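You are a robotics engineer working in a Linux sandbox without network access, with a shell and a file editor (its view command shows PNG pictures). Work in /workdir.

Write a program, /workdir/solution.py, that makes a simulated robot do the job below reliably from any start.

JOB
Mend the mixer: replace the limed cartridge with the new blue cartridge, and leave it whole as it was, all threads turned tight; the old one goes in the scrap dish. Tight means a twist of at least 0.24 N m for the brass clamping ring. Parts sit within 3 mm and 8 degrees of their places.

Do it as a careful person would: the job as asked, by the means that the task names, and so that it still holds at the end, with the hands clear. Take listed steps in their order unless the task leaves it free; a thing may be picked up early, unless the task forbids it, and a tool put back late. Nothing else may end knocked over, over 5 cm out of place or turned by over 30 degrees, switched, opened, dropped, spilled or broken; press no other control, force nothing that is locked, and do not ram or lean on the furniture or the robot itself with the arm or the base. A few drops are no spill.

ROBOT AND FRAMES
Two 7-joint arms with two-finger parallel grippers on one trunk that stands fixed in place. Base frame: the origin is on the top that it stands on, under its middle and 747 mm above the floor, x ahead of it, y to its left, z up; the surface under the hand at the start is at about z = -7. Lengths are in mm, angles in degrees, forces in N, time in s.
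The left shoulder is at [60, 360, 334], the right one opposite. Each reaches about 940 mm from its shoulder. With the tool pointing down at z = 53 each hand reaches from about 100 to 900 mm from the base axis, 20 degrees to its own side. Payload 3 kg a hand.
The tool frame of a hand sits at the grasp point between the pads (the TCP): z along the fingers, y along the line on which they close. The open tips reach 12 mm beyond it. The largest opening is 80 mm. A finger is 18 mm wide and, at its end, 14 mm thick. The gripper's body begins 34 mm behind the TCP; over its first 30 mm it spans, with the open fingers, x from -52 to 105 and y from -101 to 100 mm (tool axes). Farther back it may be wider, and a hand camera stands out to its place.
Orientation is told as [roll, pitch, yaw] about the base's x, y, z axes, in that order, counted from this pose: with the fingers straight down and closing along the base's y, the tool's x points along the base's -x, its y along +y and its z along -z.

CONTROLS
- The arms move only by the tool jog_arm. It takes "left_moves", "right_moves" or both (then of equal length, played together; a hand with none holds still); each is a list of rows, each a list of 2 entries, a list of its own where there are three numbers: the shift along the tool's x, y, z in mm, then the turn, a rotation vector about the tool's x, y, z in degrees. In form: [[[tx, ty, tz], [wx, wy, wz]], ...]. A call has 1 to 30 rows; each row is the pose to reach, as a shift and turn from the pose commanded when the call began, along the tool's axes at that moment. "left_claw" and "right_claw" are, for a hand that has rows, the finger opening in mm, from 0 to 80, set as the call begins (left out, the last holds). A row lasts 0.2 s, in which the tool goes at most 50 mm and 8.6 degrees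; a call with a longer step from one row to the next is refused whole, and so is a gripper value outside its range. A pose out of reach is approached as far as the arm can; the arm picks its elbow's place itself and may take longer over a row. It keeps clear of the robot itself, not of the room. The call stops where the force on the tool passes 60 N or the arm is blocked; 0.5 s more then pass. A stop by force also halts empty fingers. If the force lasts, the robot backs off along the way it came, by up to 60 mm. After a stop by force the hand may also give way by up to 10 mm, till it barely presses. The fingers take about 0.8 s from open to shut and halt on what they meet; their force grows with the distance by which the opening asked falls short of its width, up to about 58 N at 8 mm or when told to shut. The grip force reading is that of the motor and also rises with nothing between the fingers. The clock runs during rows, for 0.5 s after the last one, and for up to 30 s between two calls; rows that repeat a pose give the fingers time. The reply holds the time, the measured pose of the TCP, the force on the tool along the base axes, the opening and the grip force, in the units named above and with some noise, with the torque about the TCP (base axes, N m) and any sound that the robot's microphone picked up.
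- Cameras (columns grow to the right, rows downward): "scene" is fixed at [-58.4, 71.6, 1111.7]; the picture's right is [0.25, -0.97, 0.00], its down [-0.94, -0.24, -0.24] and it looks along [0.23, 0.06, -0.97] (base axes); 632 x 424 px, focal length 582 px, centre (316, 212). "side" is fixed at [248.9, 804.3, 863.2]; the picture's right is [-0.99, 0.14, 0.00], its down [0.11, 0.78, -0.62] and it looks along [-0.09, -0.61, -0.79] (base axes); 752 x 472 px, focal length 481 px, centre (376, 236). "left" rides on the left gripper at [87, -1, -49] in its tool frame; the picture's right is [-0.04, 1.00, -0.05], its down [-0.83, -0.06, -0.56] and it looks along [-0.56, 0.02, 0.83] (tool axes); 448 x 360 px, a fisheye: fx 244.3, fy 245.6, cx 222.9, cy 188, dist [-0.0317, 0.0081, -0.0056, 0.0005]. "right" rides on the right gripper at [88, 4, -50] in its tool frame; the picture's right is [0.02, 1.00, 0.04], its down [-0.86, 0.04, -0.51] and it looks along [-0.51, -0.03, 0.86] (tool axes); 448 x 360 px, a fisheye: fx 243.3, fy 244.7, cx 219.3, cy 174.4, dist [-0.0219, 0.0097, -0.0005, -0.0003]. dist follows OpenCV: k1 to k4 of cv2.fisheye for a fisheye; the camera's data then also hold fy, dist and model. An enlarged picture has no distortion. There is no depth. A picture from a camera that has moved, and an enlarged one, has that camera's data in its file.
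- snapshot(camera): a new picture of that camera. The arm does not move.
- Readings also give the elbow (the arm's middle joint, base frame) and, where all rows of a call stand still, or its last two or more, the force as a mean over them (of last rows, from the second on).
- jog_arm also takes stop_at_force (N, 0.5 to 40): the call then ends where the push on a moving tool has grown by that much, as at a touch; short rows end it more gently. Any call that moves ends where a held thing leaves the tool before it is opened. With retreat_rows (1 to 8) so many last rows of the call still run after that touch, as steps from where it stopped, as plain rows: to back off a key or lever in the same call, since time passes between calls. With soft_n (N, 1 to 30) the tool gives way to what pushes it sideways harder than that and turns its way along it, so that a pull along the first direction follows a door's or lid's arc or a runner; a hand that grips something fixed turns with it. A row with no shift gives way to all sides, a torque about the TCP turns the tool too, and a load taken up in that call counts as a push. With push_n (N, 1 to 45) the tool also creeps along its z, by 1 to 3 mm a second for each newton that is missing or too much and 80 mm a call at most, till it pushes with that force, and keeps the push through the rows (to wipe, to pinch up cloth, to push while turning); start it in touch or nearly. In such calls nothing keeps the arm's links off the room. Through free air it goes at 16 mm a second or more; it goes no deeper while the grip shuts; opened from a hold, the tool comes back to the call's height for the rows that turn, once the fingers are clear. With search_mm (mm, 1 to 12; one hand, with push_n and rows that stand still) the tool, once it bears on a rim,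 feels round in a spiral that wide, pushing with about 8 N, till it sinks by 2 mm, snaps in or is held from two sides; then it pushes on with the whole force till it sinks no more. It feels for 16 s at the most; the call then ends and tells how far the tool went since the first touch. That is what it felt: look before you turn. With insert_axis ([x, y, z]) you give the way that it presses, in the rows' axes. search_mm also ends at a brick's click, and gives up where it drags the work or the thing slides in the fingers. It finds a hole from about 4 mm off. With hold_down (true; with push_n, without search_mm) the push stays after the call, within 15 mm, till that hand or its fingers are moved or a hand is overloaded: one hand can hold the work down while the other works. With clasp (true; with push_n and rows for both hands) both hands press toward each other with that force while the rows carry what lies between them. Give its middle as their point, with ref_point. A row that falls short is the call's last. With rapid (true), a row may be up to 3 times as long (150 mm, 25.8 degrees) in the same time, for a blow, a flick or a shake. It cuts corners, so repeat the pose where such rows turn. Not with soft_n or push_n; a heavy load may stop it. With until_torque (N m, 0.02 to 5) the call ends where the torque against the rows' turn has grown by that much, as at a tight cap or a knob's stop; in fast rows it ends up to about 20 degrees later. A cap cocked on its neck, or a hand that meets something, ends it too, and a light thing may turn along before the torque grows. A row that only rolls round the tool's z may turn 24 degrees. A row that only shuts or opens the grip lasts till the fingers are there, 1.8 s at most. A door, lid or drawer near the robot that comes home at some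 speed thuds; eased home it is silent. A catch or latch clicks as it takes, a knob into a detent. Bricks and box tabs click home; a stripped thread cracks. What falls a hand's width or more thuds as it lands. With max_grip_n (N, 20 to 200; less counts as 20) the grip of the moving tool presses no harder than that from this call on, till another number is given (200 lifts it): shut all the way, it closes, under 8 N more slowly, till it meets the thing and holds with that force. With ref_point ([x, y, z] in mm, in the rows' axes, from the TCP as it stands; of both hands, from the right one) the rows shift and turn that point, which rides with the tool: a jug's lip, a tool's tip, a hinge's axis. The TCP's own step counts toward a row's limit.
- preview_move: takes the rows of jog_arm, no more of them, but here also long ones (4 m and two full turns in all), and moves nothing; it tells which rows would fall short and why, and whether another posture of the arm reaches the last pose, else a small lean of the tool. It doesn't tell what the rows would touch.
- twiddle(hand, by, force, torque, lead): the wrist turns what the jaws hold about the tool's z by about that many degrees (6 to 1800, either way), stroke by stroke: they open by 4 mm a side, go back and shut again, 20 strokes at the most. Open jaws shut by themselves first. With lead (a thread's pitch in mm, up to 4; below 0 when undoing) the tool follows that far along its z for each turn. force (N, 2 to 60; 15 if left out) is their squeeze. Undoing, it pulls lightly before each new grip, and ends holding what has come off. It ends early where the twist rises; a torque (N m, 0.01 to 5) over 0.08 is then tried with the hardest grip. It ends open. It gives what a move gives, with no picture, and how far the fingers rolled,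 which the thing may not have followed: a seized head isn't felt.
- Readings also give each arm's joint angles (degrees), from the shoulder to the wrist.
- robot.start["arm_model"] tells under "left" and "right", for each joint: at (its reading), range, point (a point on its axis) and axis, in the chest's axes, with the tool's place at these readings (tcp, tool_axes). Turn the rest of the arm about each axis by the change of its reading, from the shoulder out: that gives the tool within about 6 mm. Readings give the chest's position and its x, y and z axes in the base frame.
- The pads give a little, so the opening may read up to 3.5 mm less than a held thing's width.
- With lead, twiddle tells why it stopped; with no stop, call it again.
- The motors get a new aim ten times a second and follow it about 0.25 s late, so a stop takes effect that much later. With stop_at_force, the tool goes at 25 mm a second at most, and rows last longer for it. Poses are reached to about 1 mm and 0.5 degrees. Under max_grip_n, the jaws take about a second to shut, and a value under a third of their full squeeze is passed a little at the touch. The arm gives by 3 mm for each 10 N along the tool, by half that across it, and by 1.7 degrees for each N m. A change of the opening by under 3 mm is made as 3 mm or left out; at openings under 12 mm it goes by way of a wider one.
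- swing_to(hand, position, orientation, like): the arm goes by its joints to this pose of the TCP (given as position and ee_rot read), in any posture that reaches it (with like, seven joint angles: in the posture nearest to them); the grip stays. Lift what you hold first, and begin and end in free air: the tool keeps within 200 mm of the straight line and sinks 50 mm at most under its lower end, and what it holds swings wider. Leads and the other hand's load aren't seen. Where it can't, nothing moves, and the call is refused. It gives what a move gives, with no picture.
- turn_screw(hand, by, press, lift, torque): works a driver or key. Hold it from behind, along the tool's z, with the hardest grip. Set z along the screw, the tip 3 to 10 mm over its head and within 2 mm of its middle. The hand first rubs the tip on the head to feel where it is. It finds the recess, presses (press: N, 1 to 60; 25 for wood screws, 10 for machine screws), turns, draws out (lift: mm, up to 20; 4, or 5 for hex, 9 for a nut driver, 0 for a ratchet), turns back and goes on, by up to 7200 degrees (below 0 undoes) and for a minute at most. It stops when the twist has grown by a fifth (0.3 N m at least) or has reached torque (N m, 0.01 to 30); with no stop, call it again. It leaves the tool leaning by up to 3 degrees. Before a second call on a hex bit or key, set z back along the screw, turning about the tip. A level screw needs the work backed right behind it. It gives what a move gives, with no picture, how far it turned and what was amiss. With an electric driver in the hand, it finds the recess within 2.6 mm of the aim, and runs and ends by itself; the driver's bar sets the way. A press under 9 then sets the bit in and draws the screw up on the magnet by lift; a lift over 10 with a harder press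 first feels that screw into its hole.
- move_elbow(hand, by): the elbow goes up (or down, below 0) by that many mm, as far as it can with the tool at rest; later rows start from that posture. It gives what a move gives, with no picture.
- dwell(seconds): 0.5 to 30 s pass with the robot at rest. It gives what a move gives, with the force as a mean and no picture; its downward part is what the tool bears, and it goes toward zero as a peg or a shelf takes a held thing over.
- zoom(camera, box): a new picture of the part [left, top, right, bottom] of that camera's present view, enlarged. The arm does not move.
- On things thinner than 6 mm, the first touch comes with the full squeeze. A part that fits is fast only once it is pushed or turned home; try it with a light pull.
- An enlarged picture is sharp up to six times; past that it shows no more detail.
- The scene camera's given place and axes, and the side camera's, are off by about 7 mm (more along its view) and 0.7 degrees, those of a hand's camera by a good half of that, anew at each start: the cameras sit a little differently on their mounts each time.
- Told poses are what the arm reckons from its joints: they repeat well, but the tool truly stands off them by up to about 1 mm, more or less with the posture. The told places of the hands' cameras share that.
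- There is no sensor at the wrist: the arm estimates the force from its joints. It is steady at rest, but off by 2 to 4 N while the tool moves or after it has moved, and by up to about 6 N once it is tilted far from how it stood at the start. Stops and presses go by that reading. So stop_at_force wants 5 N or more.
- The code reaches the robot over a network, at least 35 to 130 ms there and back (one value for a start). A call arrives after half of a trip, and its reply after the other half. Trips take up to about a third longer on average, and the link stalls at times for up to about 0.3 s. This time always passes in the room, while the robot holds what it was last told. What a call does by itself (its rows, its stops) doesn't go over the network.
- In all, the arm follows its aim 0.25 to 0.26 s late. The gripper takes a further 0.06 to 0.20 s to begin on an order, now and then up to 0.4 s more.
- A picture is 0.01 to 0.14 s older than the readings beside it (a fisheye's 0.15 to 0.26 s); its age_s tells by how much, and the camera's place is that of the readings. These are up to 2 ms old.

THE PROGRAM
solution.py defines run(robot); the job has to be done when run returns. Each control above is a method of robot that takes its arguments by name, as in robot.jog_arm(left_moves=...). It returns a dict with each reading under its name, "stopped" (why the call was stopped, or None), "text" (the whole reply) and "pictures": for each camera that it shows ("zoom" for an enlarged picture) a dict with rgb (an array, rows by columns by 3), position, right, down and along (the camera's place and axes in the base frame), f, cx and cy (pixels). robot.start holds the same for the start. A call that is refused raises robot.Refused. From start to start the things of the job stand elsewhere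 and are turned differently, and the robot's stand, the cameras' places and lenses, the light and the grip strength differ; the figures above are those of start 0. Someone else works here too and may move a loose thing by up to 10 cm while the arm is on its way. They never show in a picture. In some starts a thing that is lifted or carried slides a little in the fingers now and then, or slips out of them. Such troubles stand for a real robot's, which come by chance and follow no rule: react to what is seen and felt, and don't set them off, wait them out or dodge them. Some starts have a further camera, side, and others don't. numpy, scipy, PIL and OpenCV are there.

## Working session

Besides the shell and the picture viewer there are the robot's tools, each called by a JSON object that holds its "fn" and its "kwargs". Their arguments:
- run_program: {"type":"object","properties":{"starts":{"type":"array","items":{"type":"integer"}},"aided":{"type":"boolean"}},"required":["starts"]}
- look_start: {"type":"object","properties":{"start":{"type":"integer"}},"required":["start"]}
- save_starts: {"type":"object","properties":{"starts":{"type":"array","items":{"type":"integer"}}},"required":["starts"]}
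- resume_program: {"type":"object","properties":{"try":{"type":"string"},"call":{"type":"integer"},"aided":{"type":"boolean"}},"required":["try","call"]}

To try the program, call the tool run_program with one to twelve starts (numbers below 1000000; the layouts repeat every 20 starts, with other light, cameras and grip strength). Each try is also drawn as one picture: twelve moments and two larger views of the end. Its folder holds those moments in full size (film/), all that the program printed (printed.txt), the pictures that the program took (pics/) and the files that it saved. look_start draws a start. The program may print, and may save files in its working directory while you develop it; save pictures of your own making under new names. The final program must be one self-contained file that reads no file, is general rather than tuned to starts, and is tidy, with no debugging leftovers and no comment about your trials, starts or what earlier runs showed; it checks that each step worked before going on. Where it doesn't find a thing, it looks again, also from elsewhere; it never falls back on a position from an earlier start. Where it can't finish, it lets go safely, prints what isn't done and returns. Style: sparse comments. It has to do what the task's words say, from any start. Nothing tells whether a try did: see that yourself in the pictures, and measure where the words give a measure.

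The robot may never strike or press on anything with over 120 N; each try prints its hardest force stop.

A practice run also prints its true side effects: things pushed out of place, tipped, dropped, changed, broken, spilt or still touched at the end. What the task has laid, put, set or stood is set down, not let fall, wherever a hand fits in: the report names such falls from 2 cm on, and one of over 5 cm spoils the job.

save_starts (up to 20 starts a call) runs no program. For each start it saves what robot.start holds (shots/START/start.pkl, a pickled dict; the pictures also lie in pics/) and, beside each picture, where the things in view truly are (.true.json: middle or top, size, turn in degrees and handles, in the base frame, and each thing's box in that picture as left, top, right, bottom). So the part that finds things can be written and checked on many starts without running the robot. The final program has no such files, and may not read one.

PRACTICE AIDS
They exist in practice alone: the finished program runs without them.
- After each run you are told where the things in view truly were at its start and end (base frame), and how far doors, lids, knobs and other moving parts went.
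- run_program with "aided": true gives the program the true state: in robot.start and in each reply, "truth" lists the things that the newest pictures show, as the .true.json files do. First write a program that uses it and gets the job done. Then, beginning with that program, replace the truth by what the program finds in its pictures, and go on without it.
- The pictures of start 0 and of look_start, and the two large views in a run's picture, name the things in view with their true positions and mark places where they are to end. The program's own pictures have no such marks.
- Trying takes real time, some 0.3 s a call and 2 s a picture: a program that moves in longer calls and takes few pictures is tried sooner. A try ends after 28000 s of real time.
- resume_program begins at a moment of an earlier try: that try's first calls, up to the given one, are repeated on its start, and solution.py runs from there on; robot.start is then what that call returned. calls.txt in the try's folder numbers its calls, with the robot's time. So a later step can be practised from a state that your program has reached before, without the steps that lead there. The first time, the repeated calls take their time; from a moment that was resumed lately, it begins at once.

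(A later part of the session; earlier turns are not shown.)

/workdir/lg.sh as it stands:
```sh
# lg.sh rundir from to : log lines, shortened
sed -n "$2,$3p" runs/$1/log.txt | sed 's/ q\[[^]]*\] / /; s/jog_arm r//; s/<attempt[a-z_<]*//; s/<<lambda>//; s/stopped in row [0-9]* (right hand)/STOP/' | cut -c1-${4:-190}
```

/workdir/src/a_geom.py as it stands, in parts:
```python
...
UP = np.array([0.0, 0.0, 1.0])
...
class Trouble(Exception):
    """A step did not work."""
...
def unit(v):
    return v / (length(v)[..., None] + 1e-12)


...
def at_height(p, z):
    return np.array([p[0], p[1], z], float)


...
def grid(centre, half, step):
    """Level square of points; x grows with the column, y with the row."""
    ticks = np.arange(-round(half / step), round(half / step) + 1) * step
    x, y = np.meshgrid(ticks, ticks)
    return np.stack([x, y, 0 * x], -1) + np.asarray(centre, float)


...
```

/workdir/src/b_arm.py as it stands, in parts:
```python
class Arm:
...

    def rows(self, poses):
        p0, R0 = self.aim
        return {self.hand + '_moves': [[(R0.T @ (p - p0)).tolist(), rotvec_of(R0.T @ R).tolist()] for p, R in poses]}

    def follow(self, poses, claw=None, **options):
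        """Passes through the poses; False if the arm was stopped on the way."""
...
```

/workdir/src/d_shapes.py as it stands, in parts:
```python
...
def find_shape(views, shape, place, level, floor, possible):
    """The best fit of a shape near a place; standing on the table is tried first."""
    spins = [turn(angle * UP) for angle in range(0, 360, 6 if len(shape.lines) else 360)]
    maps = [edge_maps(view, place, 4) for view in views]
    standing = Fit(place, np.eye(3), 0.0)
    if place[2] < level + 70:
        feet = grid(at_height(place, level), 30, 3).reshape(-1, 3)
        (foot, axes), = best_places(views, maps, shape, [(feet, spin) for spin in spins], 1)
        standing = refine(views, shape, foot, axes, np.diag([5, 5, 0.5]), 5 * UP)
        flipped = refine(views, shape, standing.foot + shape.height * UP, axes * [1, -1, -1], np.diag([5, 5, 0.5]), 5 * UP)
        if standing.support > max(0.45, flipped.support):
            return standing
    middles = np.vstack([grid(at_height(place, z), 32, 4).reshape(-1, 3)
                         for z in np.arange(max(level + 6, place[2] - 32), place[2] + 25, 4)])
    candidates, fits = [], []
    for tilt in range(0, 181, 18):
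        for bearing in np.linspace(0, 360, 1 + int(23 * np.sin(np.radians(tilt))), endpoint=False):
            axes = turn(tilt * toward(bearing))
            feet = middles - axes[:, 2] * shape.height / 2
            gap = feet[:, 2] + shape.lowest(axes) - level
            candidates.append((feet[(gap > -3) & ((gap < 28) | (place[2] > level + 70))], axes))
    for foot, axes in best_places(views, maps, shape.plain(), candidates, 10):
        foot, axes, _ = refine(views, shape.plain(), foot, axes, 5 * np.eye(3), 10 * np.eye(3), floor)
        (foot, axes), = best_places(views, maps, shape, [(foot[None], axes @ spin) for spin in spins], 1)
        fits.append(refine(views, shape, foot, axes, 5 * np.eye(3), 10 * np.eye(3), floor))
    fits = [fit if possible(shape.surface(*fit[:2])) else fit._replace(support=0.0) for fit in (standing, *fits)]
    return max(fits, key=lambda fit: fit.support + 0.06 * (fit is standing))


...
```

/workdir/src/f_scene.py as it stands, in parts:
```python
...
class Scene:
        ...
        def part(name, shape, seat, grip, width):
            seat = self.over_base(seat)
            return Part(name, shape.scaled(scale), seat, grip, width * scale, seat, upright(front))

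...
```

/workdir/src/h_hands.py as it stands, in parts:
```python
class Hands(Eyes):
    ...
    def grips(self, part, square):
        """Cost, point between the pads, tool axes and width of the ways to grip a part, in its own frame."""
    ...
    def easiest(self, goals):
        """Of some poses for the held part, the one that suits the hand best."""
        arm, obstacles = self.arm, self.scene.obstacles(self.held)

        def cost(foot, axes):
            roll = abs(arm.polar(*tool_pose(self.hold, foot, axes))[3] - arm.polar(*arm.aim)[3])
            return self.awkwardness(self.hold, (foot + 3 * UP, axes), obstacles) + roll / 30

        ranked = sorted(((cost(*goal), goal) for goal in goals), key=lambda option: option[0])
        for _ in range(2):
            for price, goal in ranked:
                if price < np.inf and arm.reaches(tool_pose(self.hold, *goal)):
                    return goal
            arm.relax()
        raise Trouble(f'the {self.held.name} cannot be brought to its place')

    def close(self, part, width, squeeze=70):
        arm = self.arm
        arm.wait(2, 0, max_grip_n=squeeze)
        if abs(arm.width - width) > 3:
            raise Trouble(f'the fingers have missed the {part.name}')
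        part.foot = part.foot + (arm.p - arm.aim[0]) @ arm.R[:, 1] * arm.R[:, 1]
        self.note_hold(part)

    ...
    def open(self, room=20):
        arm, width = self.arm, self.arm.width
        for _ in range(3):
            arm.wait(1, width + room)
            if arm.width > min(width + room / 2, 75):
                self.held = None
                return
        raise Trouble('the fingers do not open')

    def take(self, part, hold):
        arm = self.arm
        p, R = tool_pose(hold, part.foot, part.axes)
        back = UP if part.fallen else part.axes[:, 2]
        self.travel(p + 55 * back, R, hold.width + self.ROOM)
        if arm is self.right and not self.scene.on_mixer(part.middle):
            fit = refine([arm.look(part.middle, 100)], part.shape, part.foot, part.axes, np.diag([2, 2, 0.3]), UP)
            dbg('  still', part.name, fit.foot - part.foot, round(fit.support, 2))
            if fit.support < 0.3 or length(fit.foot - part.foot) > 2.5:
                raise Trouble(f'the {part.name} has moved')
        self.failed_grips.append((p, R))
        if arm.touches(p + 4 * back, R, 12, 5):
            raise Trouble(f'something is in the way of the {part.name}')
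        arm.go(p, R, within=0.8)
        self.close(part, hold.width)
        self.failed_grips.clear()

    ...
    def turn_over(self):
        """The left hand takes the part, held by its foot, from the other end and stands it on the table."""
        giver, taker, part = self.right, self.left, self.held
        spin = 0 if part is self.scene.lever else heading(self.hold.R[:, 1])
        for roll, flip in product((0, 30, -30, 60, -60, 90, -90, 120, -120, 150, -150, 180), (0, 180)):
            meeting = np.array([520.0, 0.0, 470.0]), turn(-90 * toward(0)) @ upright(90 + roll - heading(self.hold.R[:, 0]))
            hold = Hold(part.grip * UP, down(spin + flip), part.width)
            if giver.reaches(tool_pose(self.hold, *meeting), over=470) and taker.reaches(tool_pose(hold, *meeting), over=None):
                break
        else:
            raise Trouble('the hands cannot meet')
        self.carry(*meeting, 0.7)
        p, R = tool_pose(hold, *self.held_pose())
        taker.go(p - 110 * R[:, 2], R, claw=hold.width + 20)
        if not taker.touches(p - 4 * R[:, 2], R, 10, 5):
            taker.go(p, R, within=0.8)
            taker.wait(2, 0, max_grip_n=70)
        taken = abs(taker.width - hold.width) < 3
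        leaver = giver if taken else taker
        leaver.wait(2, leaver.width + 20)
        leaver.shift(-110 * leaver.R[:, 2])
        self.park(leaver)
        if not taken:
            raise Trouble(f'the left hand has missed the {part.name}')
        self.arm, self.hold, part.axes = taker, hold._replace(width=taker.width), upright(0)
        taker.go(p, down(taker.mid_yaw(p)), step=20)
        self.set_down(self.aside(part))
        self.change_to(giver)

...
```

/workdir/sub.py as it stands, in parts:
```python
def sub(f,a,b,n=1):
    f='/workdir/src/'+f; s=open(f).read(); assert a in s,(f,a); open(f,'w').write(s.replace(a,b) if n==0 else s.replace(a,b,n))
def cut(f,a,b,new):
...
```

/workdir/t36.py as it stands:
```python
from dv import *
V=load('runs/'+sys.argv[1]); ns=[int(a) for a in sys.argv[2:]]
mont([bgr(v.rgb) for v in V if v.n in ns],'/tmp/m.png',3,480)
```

View /tmp/m.png

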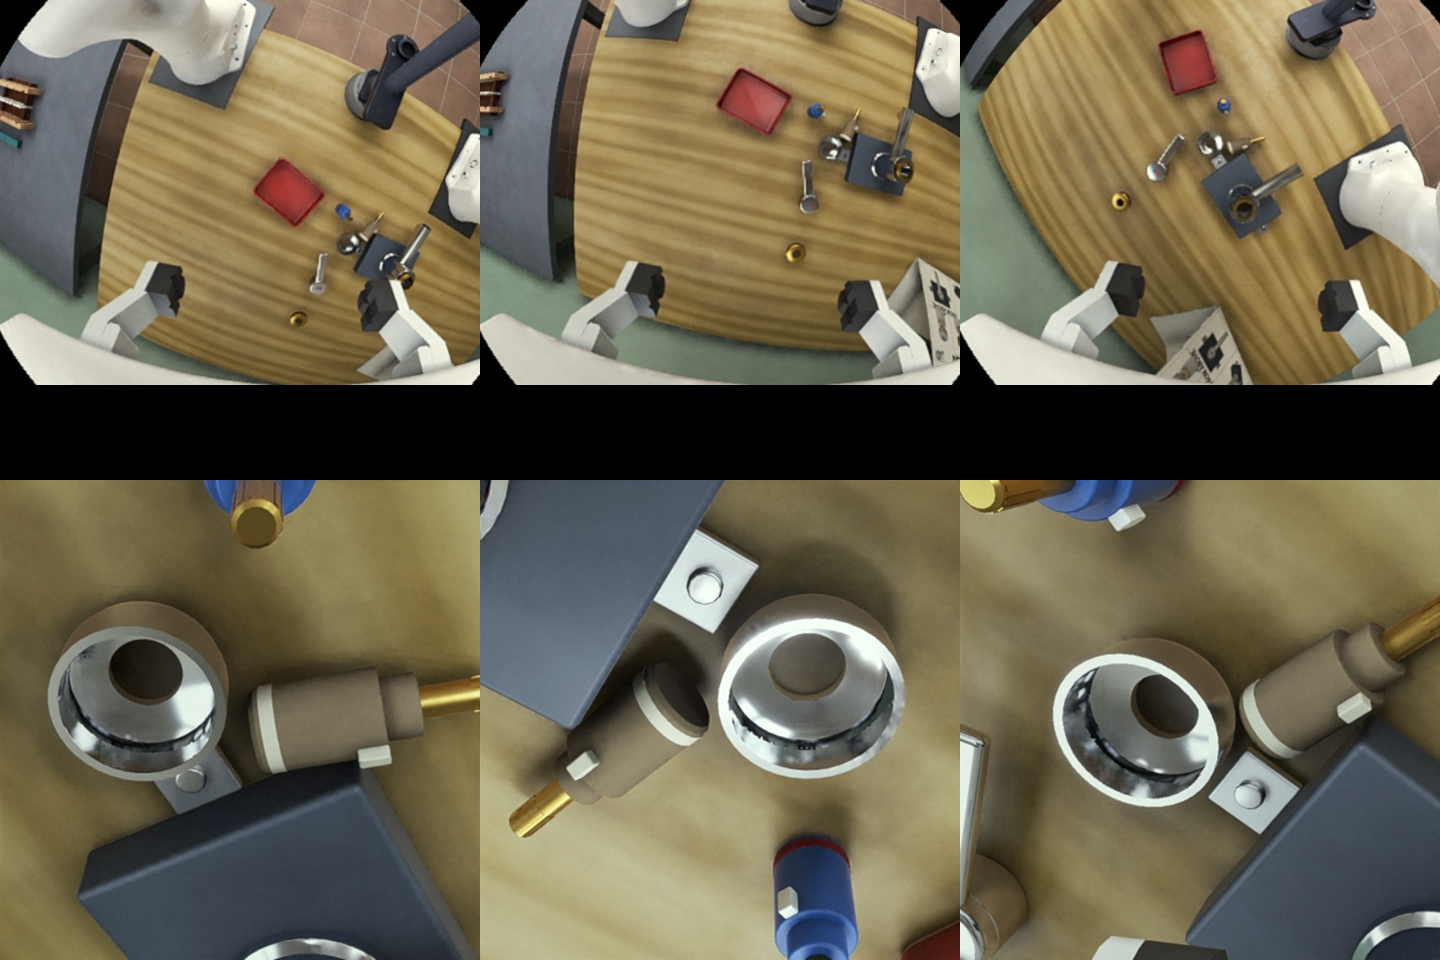

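```bash
cd /workdir; cp -r src /tmp/src_060; cat > /tmp/p.py <<'E'
import sys; sys.path.insert(0,'/workdir')
from sub import *
sub('src/h_hands.py',"if abs(arm.width - width) > 3:\n            raise Trouble(f'the fingers have missed","if not arm.grips(width):\n            raise Trouble(f'the fingers have missed")
sub('src/h_hands.py',"taken = abs(taker.width - hold.width) < 3","taken = taker.grips(hold.width)")
sub('src/b_arm.py',"    def rows(self, poses):","    def grips(self, width):\n        return -4.5 < self.width - width < 3 and self.width > 2\n\n    def rows(self, poses):")
sub('src/h_hands.py',"back = UP if part.fallen else part.axes[:, 2]","back = unit(UP - R[2, 1] * R[:, 1])")
sub('src/b_arm.py',"        for _ in range(2):\n            if not self.follow(self.route","        for _ in range(3):\n            if not self.follow(self.route")
sub('src/d_shapes.py',"grid(at_height(place, z), 32, 4)","grid(at_height(place, z), 28 + shape.height / 5, 4)")
E
python3 /tmp/p.py; cat sub.py; python3 t36.py 060_start79 $(grep -E '^(57[4-9]|58[0-9]|59[0-4]) .*(zoom|snapshot)' runs/060_start79/log.txt | cut -d' ' -f1)
```

```text
def sub(f,a,b,n=1):
    f='/workdir/src/'+f; s=open(f).read(); assert a in s,(f,a); open(f,'w').write(s.replace(a,b) if n==0 else s.replace(a,b,n))
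def cut(f,a,b,new):
    f='/workdir/src/'+f; s=open(f).read(); i=s.index(a); j=s.index(b,i) if b else len(s); open(f,'w').write(s[:i]+new+s[j:])Traceback (most recent call last):
  File "/tmp/p.py", line 3, in <module>
    sub('src/h_hands.py',"if abs(arm.width - width) > 3:\n            raise Trouble(f'the fingers have missed","if not arm.grips(width):\n            raise Trouble(f'the fingers have missed")
    ~~~^^^^^^^^^^^^^^^^^^^^^^^^^^^^^^^^^^^^^^^^^^^^^^^^^^^^^^^^^^^^^^^^^^^^^^^^^^^^^^^^^^^^^^^^^^^^^^^^^^^^^^^^^^^^^^^^^^^^^^^^^^^^^^^^^^^^^^^^^^^^^^^^^^^^^^^^^^^^^^^^^^^^^^^^^^^^^^^^^^^^^^^^
  File "/workdir/sub.py", line 2, in sub
    f='/workdir/src/'+f; s=open(f).read(); assert a in s,(f,a); open(f,'w').write(s.replace(a,b) if n==0 else s.replace(a,b,n))
                           ~~~~^^^
FileNotFoundError: [Errno 2] No such file or directory: '/workdir/src/src/h_hands.py'
```

View /tmp/m.png

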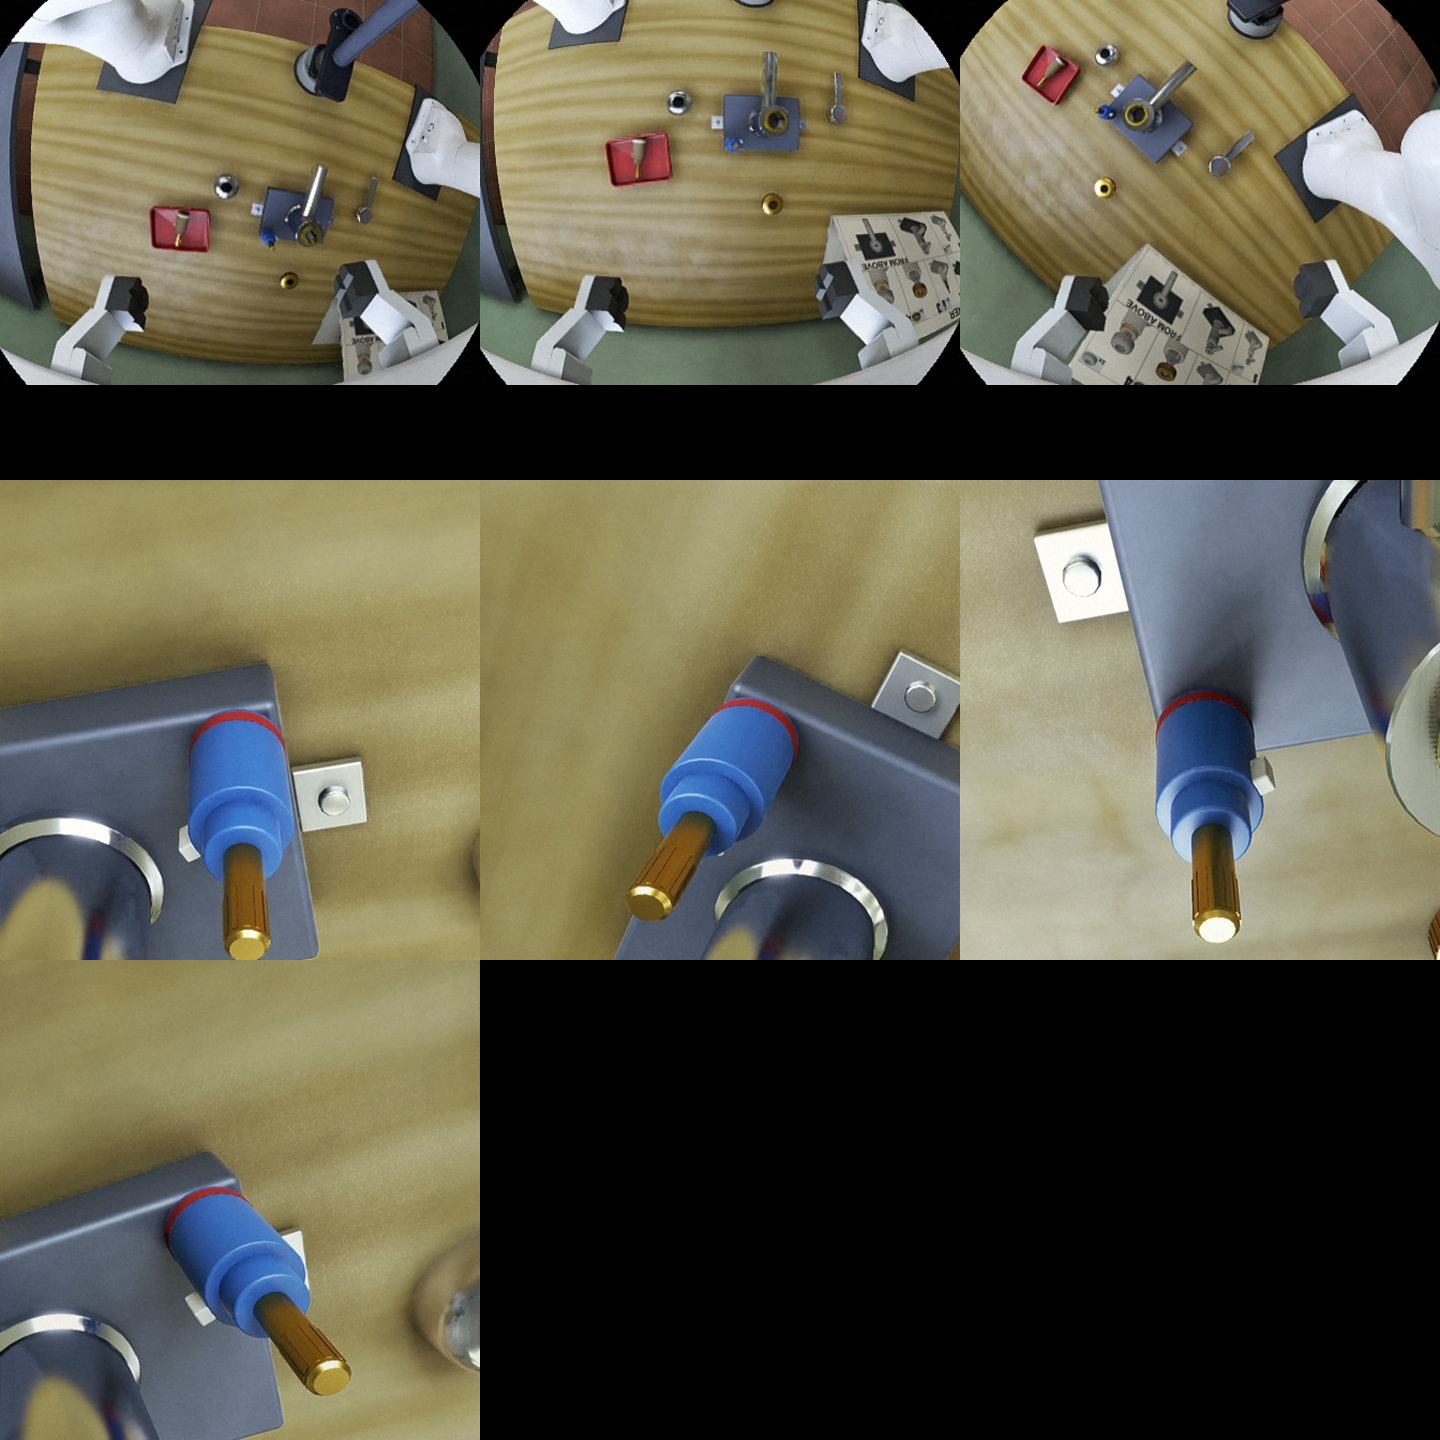

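```bash
cd /workdir; sed -i "s#'src/#'#" /tmp/p.py; cat >> /tmp/p.py <<'E'
sub('d_shapes.py',"place[2] + 25, 4)","place[2] + 20 + shape.height / 3, 4)")
E
python3 /tmp/p.py; sh b.sh; cat rep.sh
```

```text
# rep.sh pattern [run]: grep the dbg lines of the last batch
n=${2:-$(ls runs | tail -1 | cut -d_ -f1)}
for d in $(ls -d runs/${n}_* | sort -t t -k3 -n); do echo "== ${d##*/}: $(grep -E "^#### +($1)" $d/log.txt | cut -c6-170 | tr -s ' ' | tr '\n' '|')"; done
```

{"fn": "run_program", "kwargs": {"starts": [86,87,88,89,90,91,92,93,94,95,96,97], "aided": true}}

```text
start 86: the program ran to its end; ended at 600 s after 405 calls; force stops 0; side effects: none; picture: runs/061_start86/film.png
truly, at the start (base frame, mm): blue cartridge middle [162.0, 38.0, 26.0], turned 75.0 degrees; chrome shroud middle [305.0, 139.0, 101.0], turned -95.0 degrees; mixer lever middle [274.0, 141.0, 131.0], turned -95.0 degrees; scrap dish top [238.0, -96.0, -4.0], turned -120.0 degrees; basin mixer leaflet middle [660.0, 383.0, 121.0], turned -98.0 degrees
truly, at the end (base frame, mm): blue cartridge middle [303.0, 139.0, 101.0], turned -95.0 degrees; chrome shroud middle [305.0, 139.0, 101.0], turned -90.0 degrees; mixer lever middle [274.0, 141.0, 131.0], turned -94.0 degrees; limed cartridge middle [237.0, -97.0, 30.0], turned -89.0 degrees; scrap dish top [239.0, -96.0, -4.0], turned -120.0 degrees
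! put in the blue cartridge: the blue cartridge cannot be brought to its place
DONE
calls 405 time 600.2

start 87: the program ran to its end; ended at 789 s after 497 calls; force stops 0; side effects: none; picture: runs/061_start87/film.png
truly, at the start (base frame, mm): blue cartridge middle [142.0, 140.0, 26.0], turned -151.0 degrees; chrome shroud middle [222.0, 204.0, 104.0], turned -76.0 degrees; mixer lever middle [191.0, 196.0, 136.0], turned -76.0 degrees; scrap dish top [171.0, -70.0, -6.0], turned -42.0 degrees; basin mixer leaflet middle [440.0, 552.0, 123.0], turned -91.0 degrees
truly, at the end (base frame, mm): blue cartridge middle [221.0, 203.0, 104.0], turned -79.0 degrees; chrome shroud middle [222.0, 204.0, 104.0], turned -60.0 degrees; mixer lever middle [192.0, 196.0, 136.0], turned -75.0 degrees; limed cartridge middle [169.0, -72.0, 30.0], turned -89.0 degrees; scrap dish top [171.0, -70.0, -6.0], turned -42.0 degrees
! put in the blue cartridge: the blue cartridge does not go on
DONE
calls 497 time 789.3

start 88: the program ran to its end; ended at 621 s after 425 calls; force stops 0; side effects: none; picture: runs/061_start88/film.png
truly, at the start (base frame, mm): blue cartridge middle [389.0, -23.0, 33.0], turned 83.0 degrees; chrome shroud middle [323.0, 91.0, 119.0], turned -95.0 degrees; mixer lever middle [288.0, 94.0, 154.0], turned -95.0 degrees; scrap dish top [215.0, -73.0, -3.0], turned -43.0 degrees; basin mixer leaflet middle [632.0, 339.0, 121.0], turned -104.0 degrees
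truly, at the end (base frame, mm): blue cartridge middle [322.0, 91.0, 120.0], turned -96.0 degrees; chrome shroud middle [323.0, 91.0, 119.0], turned -30.0 degrees; mixer lever middle [288.0, 94.0, 154.0], turned -95.0 degrees; limed cartridge middle [214.0, -72.0, 37.0], turned -88.0 degrees; scrap dish top [216.0, -72.0, -3.0], turned -42.0 degrees
! put in the blue cartridge: the blue cartridge cannot be brought to its place
DONE
calls 425 time 621.3

start 89: the program ran to its end; ended at 555 s after 406 calls; force stops 0; side effects: none; picture: runs/061_start89/film.png
truly, at the start (base frame, mm): blue cartridge middle [333.0, 15.0, 34.0], turned 160.0 degrees; chrome shroud middle [279.0, -79.0, 112.0], turned -102.0 degrees; mixer lever middle [248.0, -73.0, 144.0], turned -102.0 degrees; scrap dish top [76.0, -157.0, 1.0], turned -166.0 degrees; basin mixer leaflet middle [626.0, 85.0, 140.0], turned -87.0 degrees
truly, at the end (base frame, mm): blue cartridge middle [278.0, -79.0, 113.0], turned -103.0 degrees; chrome shroud middle [279.0, -79.0, 112.0], turned -120.0 degrees; mixer lever middle [248.0, -73.0, 144.0], turned -102.0 degrees; limed cartridge middle [76.0, -158.0, 38.0], turned -60.0 degrees; scrap dish top [76.0, -157.0, 1.0], turned -166.0 degrees
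DONE
calls 406 time 555.3

start 90: the program ran to its end; ended at 589 s after 410 calls; force stops 0; side effects: none; picture: runs/061_start90/film.png
truly, at the start (base frame, mm): blue cartridge middle [248.0, 99.0, 30.0], turned 16.0 degrees; chrome shroud middle [303.0, -49.0, 105.0], turned -75.0 degrees; mixer lever middle [274.0, -57.0, 135.0], turned -75.0 degrees; scrap dish top [216.0, -171.0, -1.0], turned -74.0 degrees; basin mixer leaflet middle [461.0, 413.0, 139.0], turned -82.0 degrees
truly, at the end (base frame, mm): blue cartridge middle [302.0, -49.0, 105.0], turned -76.0 degrees; chrome shroud middle [303.0, -49.0, 105.0], turned -90.0 degrees; mixer lever middle [274.0, -57.0, 135.0], turned -75.0 degrees; limed cartridge middle [217.0, -174.0, 34.0], turned -31.0 degrees; scrap dish top [216.0, -171.0, -1.0], turned -74.0 degrees
! put the limed cartridge in the scrap dish: the right hand cannot get to [303. -49. 130.]
DONE
calls 410 time 589.0

start 91: the program ran to its end; ended at 681 s after 402 calls; force stops 0; side effects: none; picture: runs/061_start91/film.png
truly, at the start (base frame, mm): blue cartridge middle [162.0, -99.0, 33.0], turned -84.0 degrees; chrome shroud middle [288.0, 96.0, 113.0], turned -89.0 degrees; mixer lever middle [255.0, 95.0, 145.0], turned -89.0 degrees; scrap dish top [319.0, -75.0, 0.0], turned -92.0 degrees; basin mixer leaflet middle [572.0, 296.0, 138.0], turned -103.0 degrees; red scrap dish middle [319.0, -75.0, 7.0], turned -92.0 degrees
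truly, at the end (base frame, mm): blue cartridge middle [286.0, 96.0, 113.0], turned -86.0 degrees; chrome shroud middle [288.0, 96.0, 113.0], turned -90.0 degrees; mixer lever middle [255.0, 95.0, 145.0], turned -89.0 degrees; limed cartridge middle [317.0, -75.0, 37.0], turned -89.0 degrees; scrap dish top [319.0, -75.0, 0.0], turned -92.0 degrees
DONE
calls 402 time 681.0

start 92: the program ran to its end; ended at 610 s after 389 calls; force stops 0; side effects: none; picture: runs/061_start92/film.png
truly, at the start (base frame, mm): blue cartridge middle [313.0, -82.0, 25.0], turned -164.0 degrees; chrome shroud middle [284.0, 53.0, 101.0], turned -76.0 degrees; mixer lever middle [253.0, 46.0, 132.0], turned -76.0 degrees; scrap dish top [131.0, -165.0, -6.0], turned -118.0 degrees; basin mixer leaflet middle [594.0, 316.0, 132.0], turned -79.0 degrees
truly, at the end (base frame, mm): blue cartridge middle [282.0, 53.0, 101.0], turned -76.0 degrees; chrome shroud middle [284.0, 53.0, 101.0], turned -90.0 degrees; mixer lever middle [253.0, 47.0, 132.0], turned -77.0 degrees; limed cartridge middle [131.0, -167.0, 29.0], turned -29.0 degrees; scrap dish top [131.0, -165.0, -6.0], turned -118.0 degrees
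! screw the clamping ring tight: the ring has moved
DONE
calls 389 time 610.2

start 93: the program ran to its end; ended at 545 s after 376 calls; force stops 0; side effects: none; picture: runs/061_start93/film.png
truly, at the start (base frame, mm): blue cartridge middle [358.0, 74.0, 37.0], turned 122.0 degrees; chrome shroud middle [294.0, 169.0, 121.0], turned -102.0 degrees; mixer lever middle [260.0, 177.0, 155.0], turned -102.0 degrees; scrap dish top [241.0, -4.0, 2.0], turned -136.0 degrees; basin mixer leaflet middle [615.0, 369.0, 138.0], turned -88.0 degrees
truly, at the end (base frame, mm): blue cartridge middle [292.0, 170.0, 121.0], turned -102.0 degrees; chrome shroud middle [294.0, 169.0, 121.0], turned -90.0 degrees; mixer lever middle [260.0, 176.0, 155.0], turned -101.0 degrees; limed cartridge middle [240.0, -5.0, 41.0], turned -89.0 degrees; scrap dish top [241.0, -4.0, 2.0], turned -136.0 degrees
DONE
calls 376 time 544.7

start 94: the program ran to its end; ended at 595 s after 394 calls; force stops 0; side effects: none; picture: runs/061_start94/film.png
truly, at the start (base frame, mm): blue cartridge middle [246.0, 14.0, 31.0], turned 141.0 degrees; chrome shroud middle [249.0, 159.0, 110.0], turned -78.0 degrees; mixer lever middle [218.0, 152.0, 141.0], turned -78.0 degrees; scrap dish top [141.0, -28.0, -1.0], turned -2.0 degrees; basin mixer leaflet middle [484.0, 434.0, 134.0], turned -82.0 degrees
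truly, at the end (base frame, mm): blue cartridge middle [247.0, 158.0, 110.0], turned -78.0 degrees; chrome shroud middle [249.0, 159.0, 110.0], turned -60.0 degrees; mixer lever middle [218.0, 152.0, 141.0], turned -79.0 degrees; limed cartridge middle [141.0, -29.0, 35.0], turned 32.0 degrees; scrap dish top [141.0, -28.0, -1.0], turned -2.0 degrees
DONE
calls 394 time 594.7

start 95: the program ran to its end; ended at 588 s after 410 calls; force stops 0; side effects: none; picture: runs/061_start95/film.png
truly, at the start (base frame, mm): blue cartridge middle [244.0, 221.0, 34.0], turned -56.0 degrees; chrome shroud middle [302.0, 143.0, 113.0], turned -85.0 degrees; mixer lever middle [270.0, 140.0, 146.0], turned -85.0 degrees; scrap dish top [128.0, -185.0, 1.0], turned -125.0 degrees; basin mixer leaflet middle [570.0, 455.0, 134.0], turned -80.0 degrees
truly, at the end (base frame, mm): blue cartridge middle [300.0, 143.0, 114.0], turned -86.0 degrees; chrome shroud middle [302.0, 143.0, 113.0], turned -60.0 degrees; mixer lever middle [270.0, 140.0, 146.0], turned -84.0 degrees; limed cartridge middle [125.0, -186.0, 38.0], turned -61.0 degrees; scrap dish top [128.0, -185.0, 1.0], turned -125.0 degrees
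DONE
calls 410 time 588.3

start 96: the program ran to its end; ended at 805 s after 488 calls; force stops 0; side effects: none; picture: runs/061_start96/film.png
truly, at the start (base frame, mm): blue cartridge middle [216.0, -183.0, 35.0], turned -141.0 degrees; chrome shroud middle [294.0, 3.0, 118.0], turned -83.0 degrees; mixer lever middle [260.0, -1.0, 151.0], turned -83.0 degrees; scrap dish top [114.0, -98.0, 1.0], turned -179.0 degrees; basin mixer leaflet middle [550.0, 327.0, 122.0], turned -62.0 degrees
truly, at the end (base frame, mm): blue cartridge middle [292.0, 3.0, 118.0], turned -83.0 degrees; chrome shroud middle [294.0, 3.0, 118.0], turned -88.0 degrees; mixer lever middle [260.0, -1.0, 151.0], turned -83.0 degrees; limed cartridge middle [111.0, -99.0, 39.0], turned -88.0 degrees; scrap dish top [114.0, -98.0, 1.0], turned -179.0 degrees
! put on the shroud: the shroud has moved
DONE
calls 488 time 804.9

start 97: the program ran to its end; ended at 602 s after 411 calls; force stops 0; side effects: none; picture: runs/061_start97/film.png
truly, at the start (base frame, mm): blue cartridge middle [391.0, -10.0, 35.0], turned -31.0 degrees; chrome shroud middle [250.0, 28.0, 110.0], turned -76.0 degrees; mixer lever middle [220.0, 21.0, 141.0], turned -76.0 degrees; scrap dish top [226.0, -147.0, 3.0], turned -54.0 degrees; basin mixer leaflet middle [508.0, 320.0, 140.0], turned -85.0 degrees
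truly, at the end (base frame, mm): blue cartridge middle [248.0, 28.0, 110.0], turned -78.0 degrees; chrome shroud middle [250.0, 28.0, 110.0], turned -90.0 degrees; mixer lever middle [220.0, 21.0, 141.0], turned -77.0 degrees; limed cartridge middle [224.0, -149.0, 38.0], turned -89.0 degrees; scrap dish top [227.0, -147.0, 3.0], turned -54.0 degrees
! screw the clamping ring tight: the fingers have missed the ring
DONE
calls 411 time 601.9
```

```bash
cd /workdir; cp -r src /tmp/src_061; for s in 86 88 90; do n=$(grep -n '^#### !' runs/061_start$s/log.txt | head -1 | cut -d: -f1); echo == $s; sh lg.sh 061_start$s $((n-16)) $((n+1)) 260; done
```

```text
== 86
190 travel<take<pick_up<fetch  t263.6 {'right_claw': 22.2} p[159.4, 37.1, 103.8] [-0.2, 0.0, 31.0] F[-1.0, 0.4, -0.1] Tz-0.08 w22.2/0.0  
191 take<pick_up<fetch<put_on zoom
####   still blue cartridge [ 0.2  0.5 -0.2] 0.63
192 take<pick_up<fetch<put_on  t267.2 {'stop_at_force': 12} p[160.1, 37.5, 53.1] [-0.2, 0.0, 31.0] F[-0.6, 1.5, -0.3] Tz0.01 w22.2/0.0  
193 take<pick_up<fetch<put_on  t268.1  p[160.0, 37.5, 49.1] [-0.2, 0.0, 31.0] F[-0.6, 1.0, 0.1] Tz0.0 w22.2/0.1  
194 take<pick_up<fetch<put_on  t268.9  p[161.0, 37.5, 49.1] [0.3, -0.2, 31.0] F[-0.6, 1.1, 0.2] Tz-0.03 w22.2/0.1  
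195 close<take<pick_up<fetch  t270.4 {'max_grip_n': 70, 'right_claw': 0.0} p[160.9, 37.4, 48.9] [0.3, -0.2, 31.0] F[-0.6, 1.1, 0.3] Tz-0.01 w8.2/37.9  
        T blue cartridge [163.0, 37.0, 27.0] y75.0 t0 z[-8.0, 61.0]
196 lift_clear<pick_up<fetch<put_on  t271.5  p[160.4, 37.4, 68.6] [0.3, -0.2, 31.0] F[0.0, 0.1, -1.5] Tz-0.21 w8.2/37.7  
        T blue cartridge [162.0, 37.0, 46.0] y75.0 t0 z[12.0, 81.0]
197 check_hold<lift_clear<pick_up<fetch zoom
        T blue cartridge [162.0, 37.0, 47.0] y75.0 t0 z[12.0, 81.0]
####   hold 12 [-0.8 -0.1  0.1] [-0.  -0.1 -0. ] 0.69 0.3
198 easiest<put_on<press_home preview_move right right hand would fall short: row 11, 12 (row 11: the arm would meet the robot's body; short by 5.0 mm and 48.0 degrees; another posture of the arm rea
199 easiest<put_on<press_home preview_move right right hand would fall short: row 11, 12 (row 11: the arm would meet the robot's body; short by 5.0 mm and 48.0 degrees; another posture of the arm rea
        T blue cartridge [162.0, 37.0, 46.0] y75.0 t0 z[12.0, 81.0]
#### ! put in the blue cartridge: the blue cartridge cannot be brought to its place
200 park<recover jog_arm l t273.3  p[399.7, 450.0, 590.0] [0.0, 0.0, 0.0] F[-0.7, 0.2, -1.4] Tz0.04 w80.0/0.0  
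== 88
186 take<pick_up<fetch<put_on zoom
####   still blue cartridge [ 0.5  0.  -0.3] 0.58
187 take<pick_up<fetch<put_on  t284.5 {'stop_at_force': 12} p[386.8, -21.9, 60.5] [-0.2, 0.0, -21.9] F[1.7, 1.0, 0.9] Tz0.19 w23.8/0.0  
188 take<pick_up<fetch<put_on  t285.5  p[386.9, -21.6, 56.8] [-0.2, 0.0, -21.9] F[0.1, 1.9, 1.2] Tz0.17 w23.8/0.0  
189 take<pick_up<fetch<put_on  t286.3  p[386.9, -21.6, 56.9] [-0.1, 0.0, -22.4] F[0.3, 1.4, 1.2] Tz0.17 w23.8/0.1  
190 take<pick_up<fetch<put_on  t287.0  p[387.4, -22.9, 56.9] [-0.1, 0.0, -22.4] F[0.6, 2.0, 1.7] Tz0.12 w23.8/0.1  
191 take<pick_up<fetch<put_on  t287.8  p[387.4, -22.8, 58.0] [-0.1, 0.0, -22.4] F[1.0, 1.5, 1.3] Tz0.07 w23.8/0.1  
192 take<pick_up<fetch<put_on  t288.6  p[386.5, -22.1, 57.5] [0.2, 0.2, -22.1] F[1.0, 0.6, 1.2] Tz0.08 w23.8/0.1  
193 close<take<pick_up<fetch  t290.0 {'max_grip_n': 70, 'right_claw': 0.0} p[386.5, -22.2, 57.4] [0.2, 0.2, -22.1] F[0.9, 0.7, 1.2] Tz0.07 w9.8/63.1  
194 lift_clear<pick_up<fetch<put_on  t291.2  p[386.5, -22.5, 76.9] [0.1, 0.2, -22.1] F[-0.1, 0.9, 0.1] Tz-0.26 w9.8/63.3  
        T blue cartridge [389.0, -23.0, 53.0] y83.0 t0 z[13.0, 93.0]
195 check_hold<lift_clear<pick_up<fetch zoom
        T blue cartridge [389.0, -23.0, 54.0] y83.0 t0 z[14.0, 93.0]
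####   hold 13 [-1.   0.1  0.6] [0.  0.2 0. ] 0.69 0.2
196 easiest<put_on<press_home preview_move right right hand would fall short: row 10, 11 (row 10: the arm would meet the robot's body; short by 5.0 mm and 101.0 degrees; another posture of the arm re
197 easiest<put_on<press_home preview_move right right hand would fall short: row 10, 11 (row 10: the arm would meet the robot's body; short by 5.0 mm and 101.0 degrees; another posture of the arm re
#### ! put in the blue cartridge: the blue cartridge cannot be brought to its place
198 park<recover jog_arm l t292.8  p[400.2, 449.9, 590.2] [0.0, 0.0, 0.0] F[-0.3, -0.3, 0.0] Tz-0.04 w80.1/0.1  
== 90
135 rub_off<let_go<set_down<put_aside  t175.9  p[504.8, -120.5, 7.8] [0.0, 0.0, 164.7] F[1.7, 0.4, 0.1] Tz0.01 w58.9/0.0  
136 let_go<set_down<put_aside<take_off  t177.1  p[504.2, -120.6, 61.8] [0.0, 0.0, 164.7] F[0.3, -0.5, 0.3] Tz-0.06 w58.9/0.1  
137 in_reach<plan<lift_for<scrap_old preview_move right every row is in reach
138 in_reach<plan<lift_for<scrap_old preview_move right right hand would fall short: row 19, 20, 21 (row 19: joint 2, 4 at its end (1 is at the shoulder); short by 47.0 mm and 0.0 degrees; another posture o
139 in_reach<plan<lift_for<scrap_old preview_move right every row is in reach
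140 in_reach<plan<lift_for<scrap_old preview_move right right hand would fall short: row 21, 22, 23 (row 21: joint 2, 4 at its end (1 is at the shoulder); short by 47.0 mm and 0.0 degrees; another posture o
141 in_reach<plan<lift_for<scrap_old preview_move right every row is in reach
142 in_reach<plan<lift_for<scrap_old preview_move right right hand would fall short: row 21, 22, 23, 24, 25, 26 (row 21: joint 2, 4 at its end (1 is at the shoulder); short by 13.0 mm and 0.0 degrees; anoth
143 in_reach<plan<lift_for<scrap_old preview_move right every row is in reach
144 in_reach<plan<lift_for<scrap_old preview_move right every row is in reach
#### plan limed cartridge 30 slants [40, 40] tilt 0 [ 217. -173.   59.] [ 0.  0. 59.]
145 travel<take<pick_up<lift_for  t185.8 {'right_claw': 22.3} p[302.3, -50.3, 184.0] [0.1, -40.3, 0.0] F[1.3, 0.2, -0.2] Tz-0.04 w23.8/0.0  
146 take<pick_up<lift_for<scrap_old  t187.2 {'stop_at_force': 12} p[302.1, -49.8, 170.5] [0.0, -40.3, 0.2] F[0.6, 0.8, -1.2] Tz-0.07 w23.8/0.1  
147 take<pick_up<lift_for<scrap_old  t187.9  p[302.1, -49.8, 170.5] [0.0, -40.2, 0.2] F[0.5, 0.8, -1.3] Tz-0.07 w23.8/0.1  
148 take<pick_up<lift_for<scrap_old  t188.7  p[302.1, -49.8, 170.5] [0.0, -40.3, 0.2] F[0.6, 0.9, -1.2] Tz-0.09 w23.8/0.0  
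149 take<pick_up<lift_for<scrap_old  t189.4  p[302.1, -49.8, 170.5] [0.0, -40.3, 0.2] F[0.6, 0.8, -1.1] Tz-0.08 w23.8/0.1  
#### ! put the limed cartridge in the scrap dish: the right hand cannot get to [303. -49. 130.]
150 park<recover jog_arm l t190.2  p[400.0, 449.9, 589.7] [0.0, 0.0, 0.0] F[1.6, 0.0, 0.1] Tz-0.04 w80.0/0.1  
```

```bash
cd /workdir; grep -E '^(18[4-9]|19[0689]|20[0-9]) ' runs/061_start86/log.txt | cut -c1-300; echo; grep -E '^(143|144|145|146|147) ' runs/061_start90/log.txt | cut -c1-300; grep -A12 '^150 ' runs/061_start90/log.txt | cut -c1-250
```

```text
184 look_round<locate<fetch<put_on zoom
185 look_round<locate<fetch<put_on preview_move right every row is in reach
186 travel<look_round<locate<fetch jog_arm r t258.6 {'right_claw': 80.0} p[240.4, 175.3, 126.4] [0.1, 44.8, 60.2] F[-0.2, -0.4, -1.1] Tz0.04 w80.0/0.0 q[51, 49, 24, 79, -8, 99, 17]  
187 look_round<locate<fetch<put_on zoom
188 in_reach<plan<fetch<put_on preview_move right every row is in reach
189 in_reach<plan<fetch<put_on preview_move right every row is in reach
190 travel<take<pick_up<fetch jog_arm r t263.6 {'right_claw': 22.2} p[159.4, 37.1, 103.8] [-0.2, 0.0, 31.0] F[-1.0, 0.4, -0.1] Tz-0.08 w22.2/0.0 q[48, 6, 27, 154, -8, 21, 50]  
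196 lift_clear<pick_up<fetch<put_on jog_arm r t271.5  p[160.4, 37.4, 68.6] [0.3, -0.2, 31.0] F[0.0, 0.1, -1.5] Tz-0.21 w8.2/37.7 q[50, 13, 22, 153, -18, 15, 58]  
198 easiest<put_on<press_home<<lambda> preview_move right right hand would fall short: row 11, 12 (row 11: the arm would meet the robot's body; short by 5.0 mm and 48.0 degrees; another posture of the arm rea
199 easiest<put_on<press_home<<lambda> preview_move right right hand would fall short: row 11, 12 (row 11: the arm would meet the robot's body; short by 5.0 mm and 48.0 degrees; another posture of the arm rea
200 park<recover<attempt jog_arm l t273.3  p[399.7, 450.0, 590.0] [0.0, 0.0, 0.0] F[-0.7, 0.2, -1.4] Tz0.04 w80.0/0.0 q[-7, -32, -5, 112, -3, 101, -12]  
201 lift_clear<recover<attempt jog_arm r t274.5  p[160.9, 37.0, 88.3] [0.3, -0.2, 31.0] F[0.3, -0.2, -1.0] Tz-0.16 w8.2/38.1 q[48, 9, 26, 154, -12, 18, 54]  
202 check_hold<lift_clear<recover<attempt zoom
203 easiest<set_down<recover<attempt preview_move right every row is in reach
204 travel<carry<set_down<recover jog_arm r t279.8  p[479.9, -80.0, 78.0] [0.5, 0.0, -14.5] F[-0.8, 0.4, -1.2] Tz-0.11 w8.2/38.0 q[26, 20, 6, 136, -5, 23, 52]  
205 check_hold<carry<set_down<recover zoom
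206 lower<set_down<recover<attempt jog_arm r t282.3 {'stop_at_force': 10.0} p[479.4, -79.4, 56.9] [0.5, 0.0, -14.5] F[-0.5, 0.5, -0.7] Tz0.01 w8.2/37.8 q[27, 23, 6, 136, -6, 21, 52]  
207 lower<set_down<recover<attempt jog_arm r t285.3 {'stop_at_force': 7.0} p[480.0, -79.0, 48.8] [0.5, 0.0, -14.5] F[-1.0, 0.3, -1.0] Tz-0.1 w8.2/38.1 q[27, 25, 6, 135, -6, 20, 52] stopped in row 12 (right hand): the force on the tool changed by as much as was asked; the commanded 
208 lower<set_down<recover<attempt jog_arm r t286.8 {'stop_at_force': 7.0} p[480.1, -79.5, 48.8] [0.5, -0.2, -14.6] F[-0.9, 0.0, -0.7] Tz-0.09 w8.2/37.8 q[28, 25, 5, 135, -6, 20, 52] stopped in row 4 (right hand): the force on the tool changed by as much as was asked; the commanded  
209 open<let_go<set_down<recover jog_arm r t287.8 {'right_claw': 28.2} p[480.1, -79.5, 48.7] [0.5, -0.2, -15.1] F[-1.0, -0.2, -1.0] Tz-0.08 w28.2/0.0 q[28, 25, 5, 135, -6, 20, 53]  

143 in_reach<plan<lift_for<scrap_old preview_move right every row is in reach
144 in_reach<plan<lift_for<scrap_old preview_move right every row is in reach
145 travel<take<pick_up<lift_for jog_arm r t185.8 {'right_claw': 22.3} p[302.3, -50.3, 184.0] [0.1, -40.3, 0.0] F[1.3, 0.2, -0.2] Tz-0.04 w23.8/0.0 q[-2, -28, 62, 165, -53, 13, 112]  
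146 take<pick_up<lift_for<scrap_old jog_arm r t187.2 {'stop_at_force': 12} p[302.1, -49.8, 170.5] [0.0, -40.3, 0.2] F[0.6, 0.8, -1.2] Tz-0.07 w23.8/0.1 q[-7, -26, 66, 163, -60, 13, 119]  
147 take<pick_up<lift_for<scrap_old jog_arm r t187.9  p[302.1, -49.8, 170.5] [0.0, -40.2, 0.2] F[0.5, 0.8, -1.3] Tz-0.07 w23.8/0.1 q[-7, -26, 66, 163, -60, 13, 119]  
150 park<recover<attempt jog_arm l t190.2  p[400.0, 449.9, 589.7] [0.0, 0.0, 0.0] F[1.6, 0.0, 0.1] Tz-0.04 w80.0/0.1 q[0, -33, -10, 112, -5, 101, -9]  
151 open<recover<attempt jog_arm r t191.1 {'right_claw': 29.8} p[302.1, -49.8, 170.5] [0.0, -40.3, 0.2] F[0.6, 0.8, -1.2] Tz-0.08 w29.8/0.1 q[-7, -26, 66, 163, -60, 13, 119]  
152 recover<attempt jog_arm r t192.6  p[301.9, -49.9, 240.5] [0.0, -40.1, 0.2] F[1.6, 0.0, 0.4] Tz-0.05 w29.8/0.0 q[20, -31, 40, 166, -41, 22, 96]  
153 plan<lift_for<scrap_old<attempt jog_arm r t195.9  p[302.9, -49.8, 360.0] [0.1, -40.0, 0.2] F[1.1, 0.9, 0.3] Tz-0.15 w29.8/0.1 q[36, -42, 25, 159, -26, 41, 75]  
154 plan<lift_for<scrap_old<attempt swing_to r t199.5 {'hand': 'right', 'position': [380, -100, 380], 'orientation': [0, 0, 84], 'like': [39, -25, 0, 137, 0, 70, -45]} p[380.5, -100.0, 380.0] [0.2, 0.1, 83.9] F[1.8, -1.3, 0.3] Tz0.05 w29.8/0.0 q[39, 
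155 in_reach<plan<lift_for<scrap_old preview_move right every row is in reach
156 in_reach<plan<lift_for<scrap_old preview_move right right hand would fall short: row 17, 18, 19, 20, 21, 22 (row 17: joint 2, 4 at its end (1 is at the shoulder); short by 12.0 mm and 0.0 degrees; anoth
157 in_reach<plan<lift_for<scrap_old preview_move right every row is in reach
158 in_reach<plan<lift_for<scrap_old preview_move right right hand would fall short: row 15, 16, 17 (row 15: joint 2, 4 at its end (1 is at the shoulder); short by 47.0 mm and 0.0 degrees; another posture o
159 in_reach<plan<lift_for<scrap_old preview_move right every row is in reach
160 in_reach<plan<lift_for<scrap_old preview_move right right hand would fall short: row 17, 18, 19, 20, 21, 22 (row 17: joint 2, 4 at its end (1 is at the shoulder); short by 12.0 mm and 0.0 degrees; anoth
161 in_reach<plan<lift_for<scrap_old preview_move right every row is in reach
162 in_reach<plan<lift_for<scrap_old preview_move right every row is in reach
```

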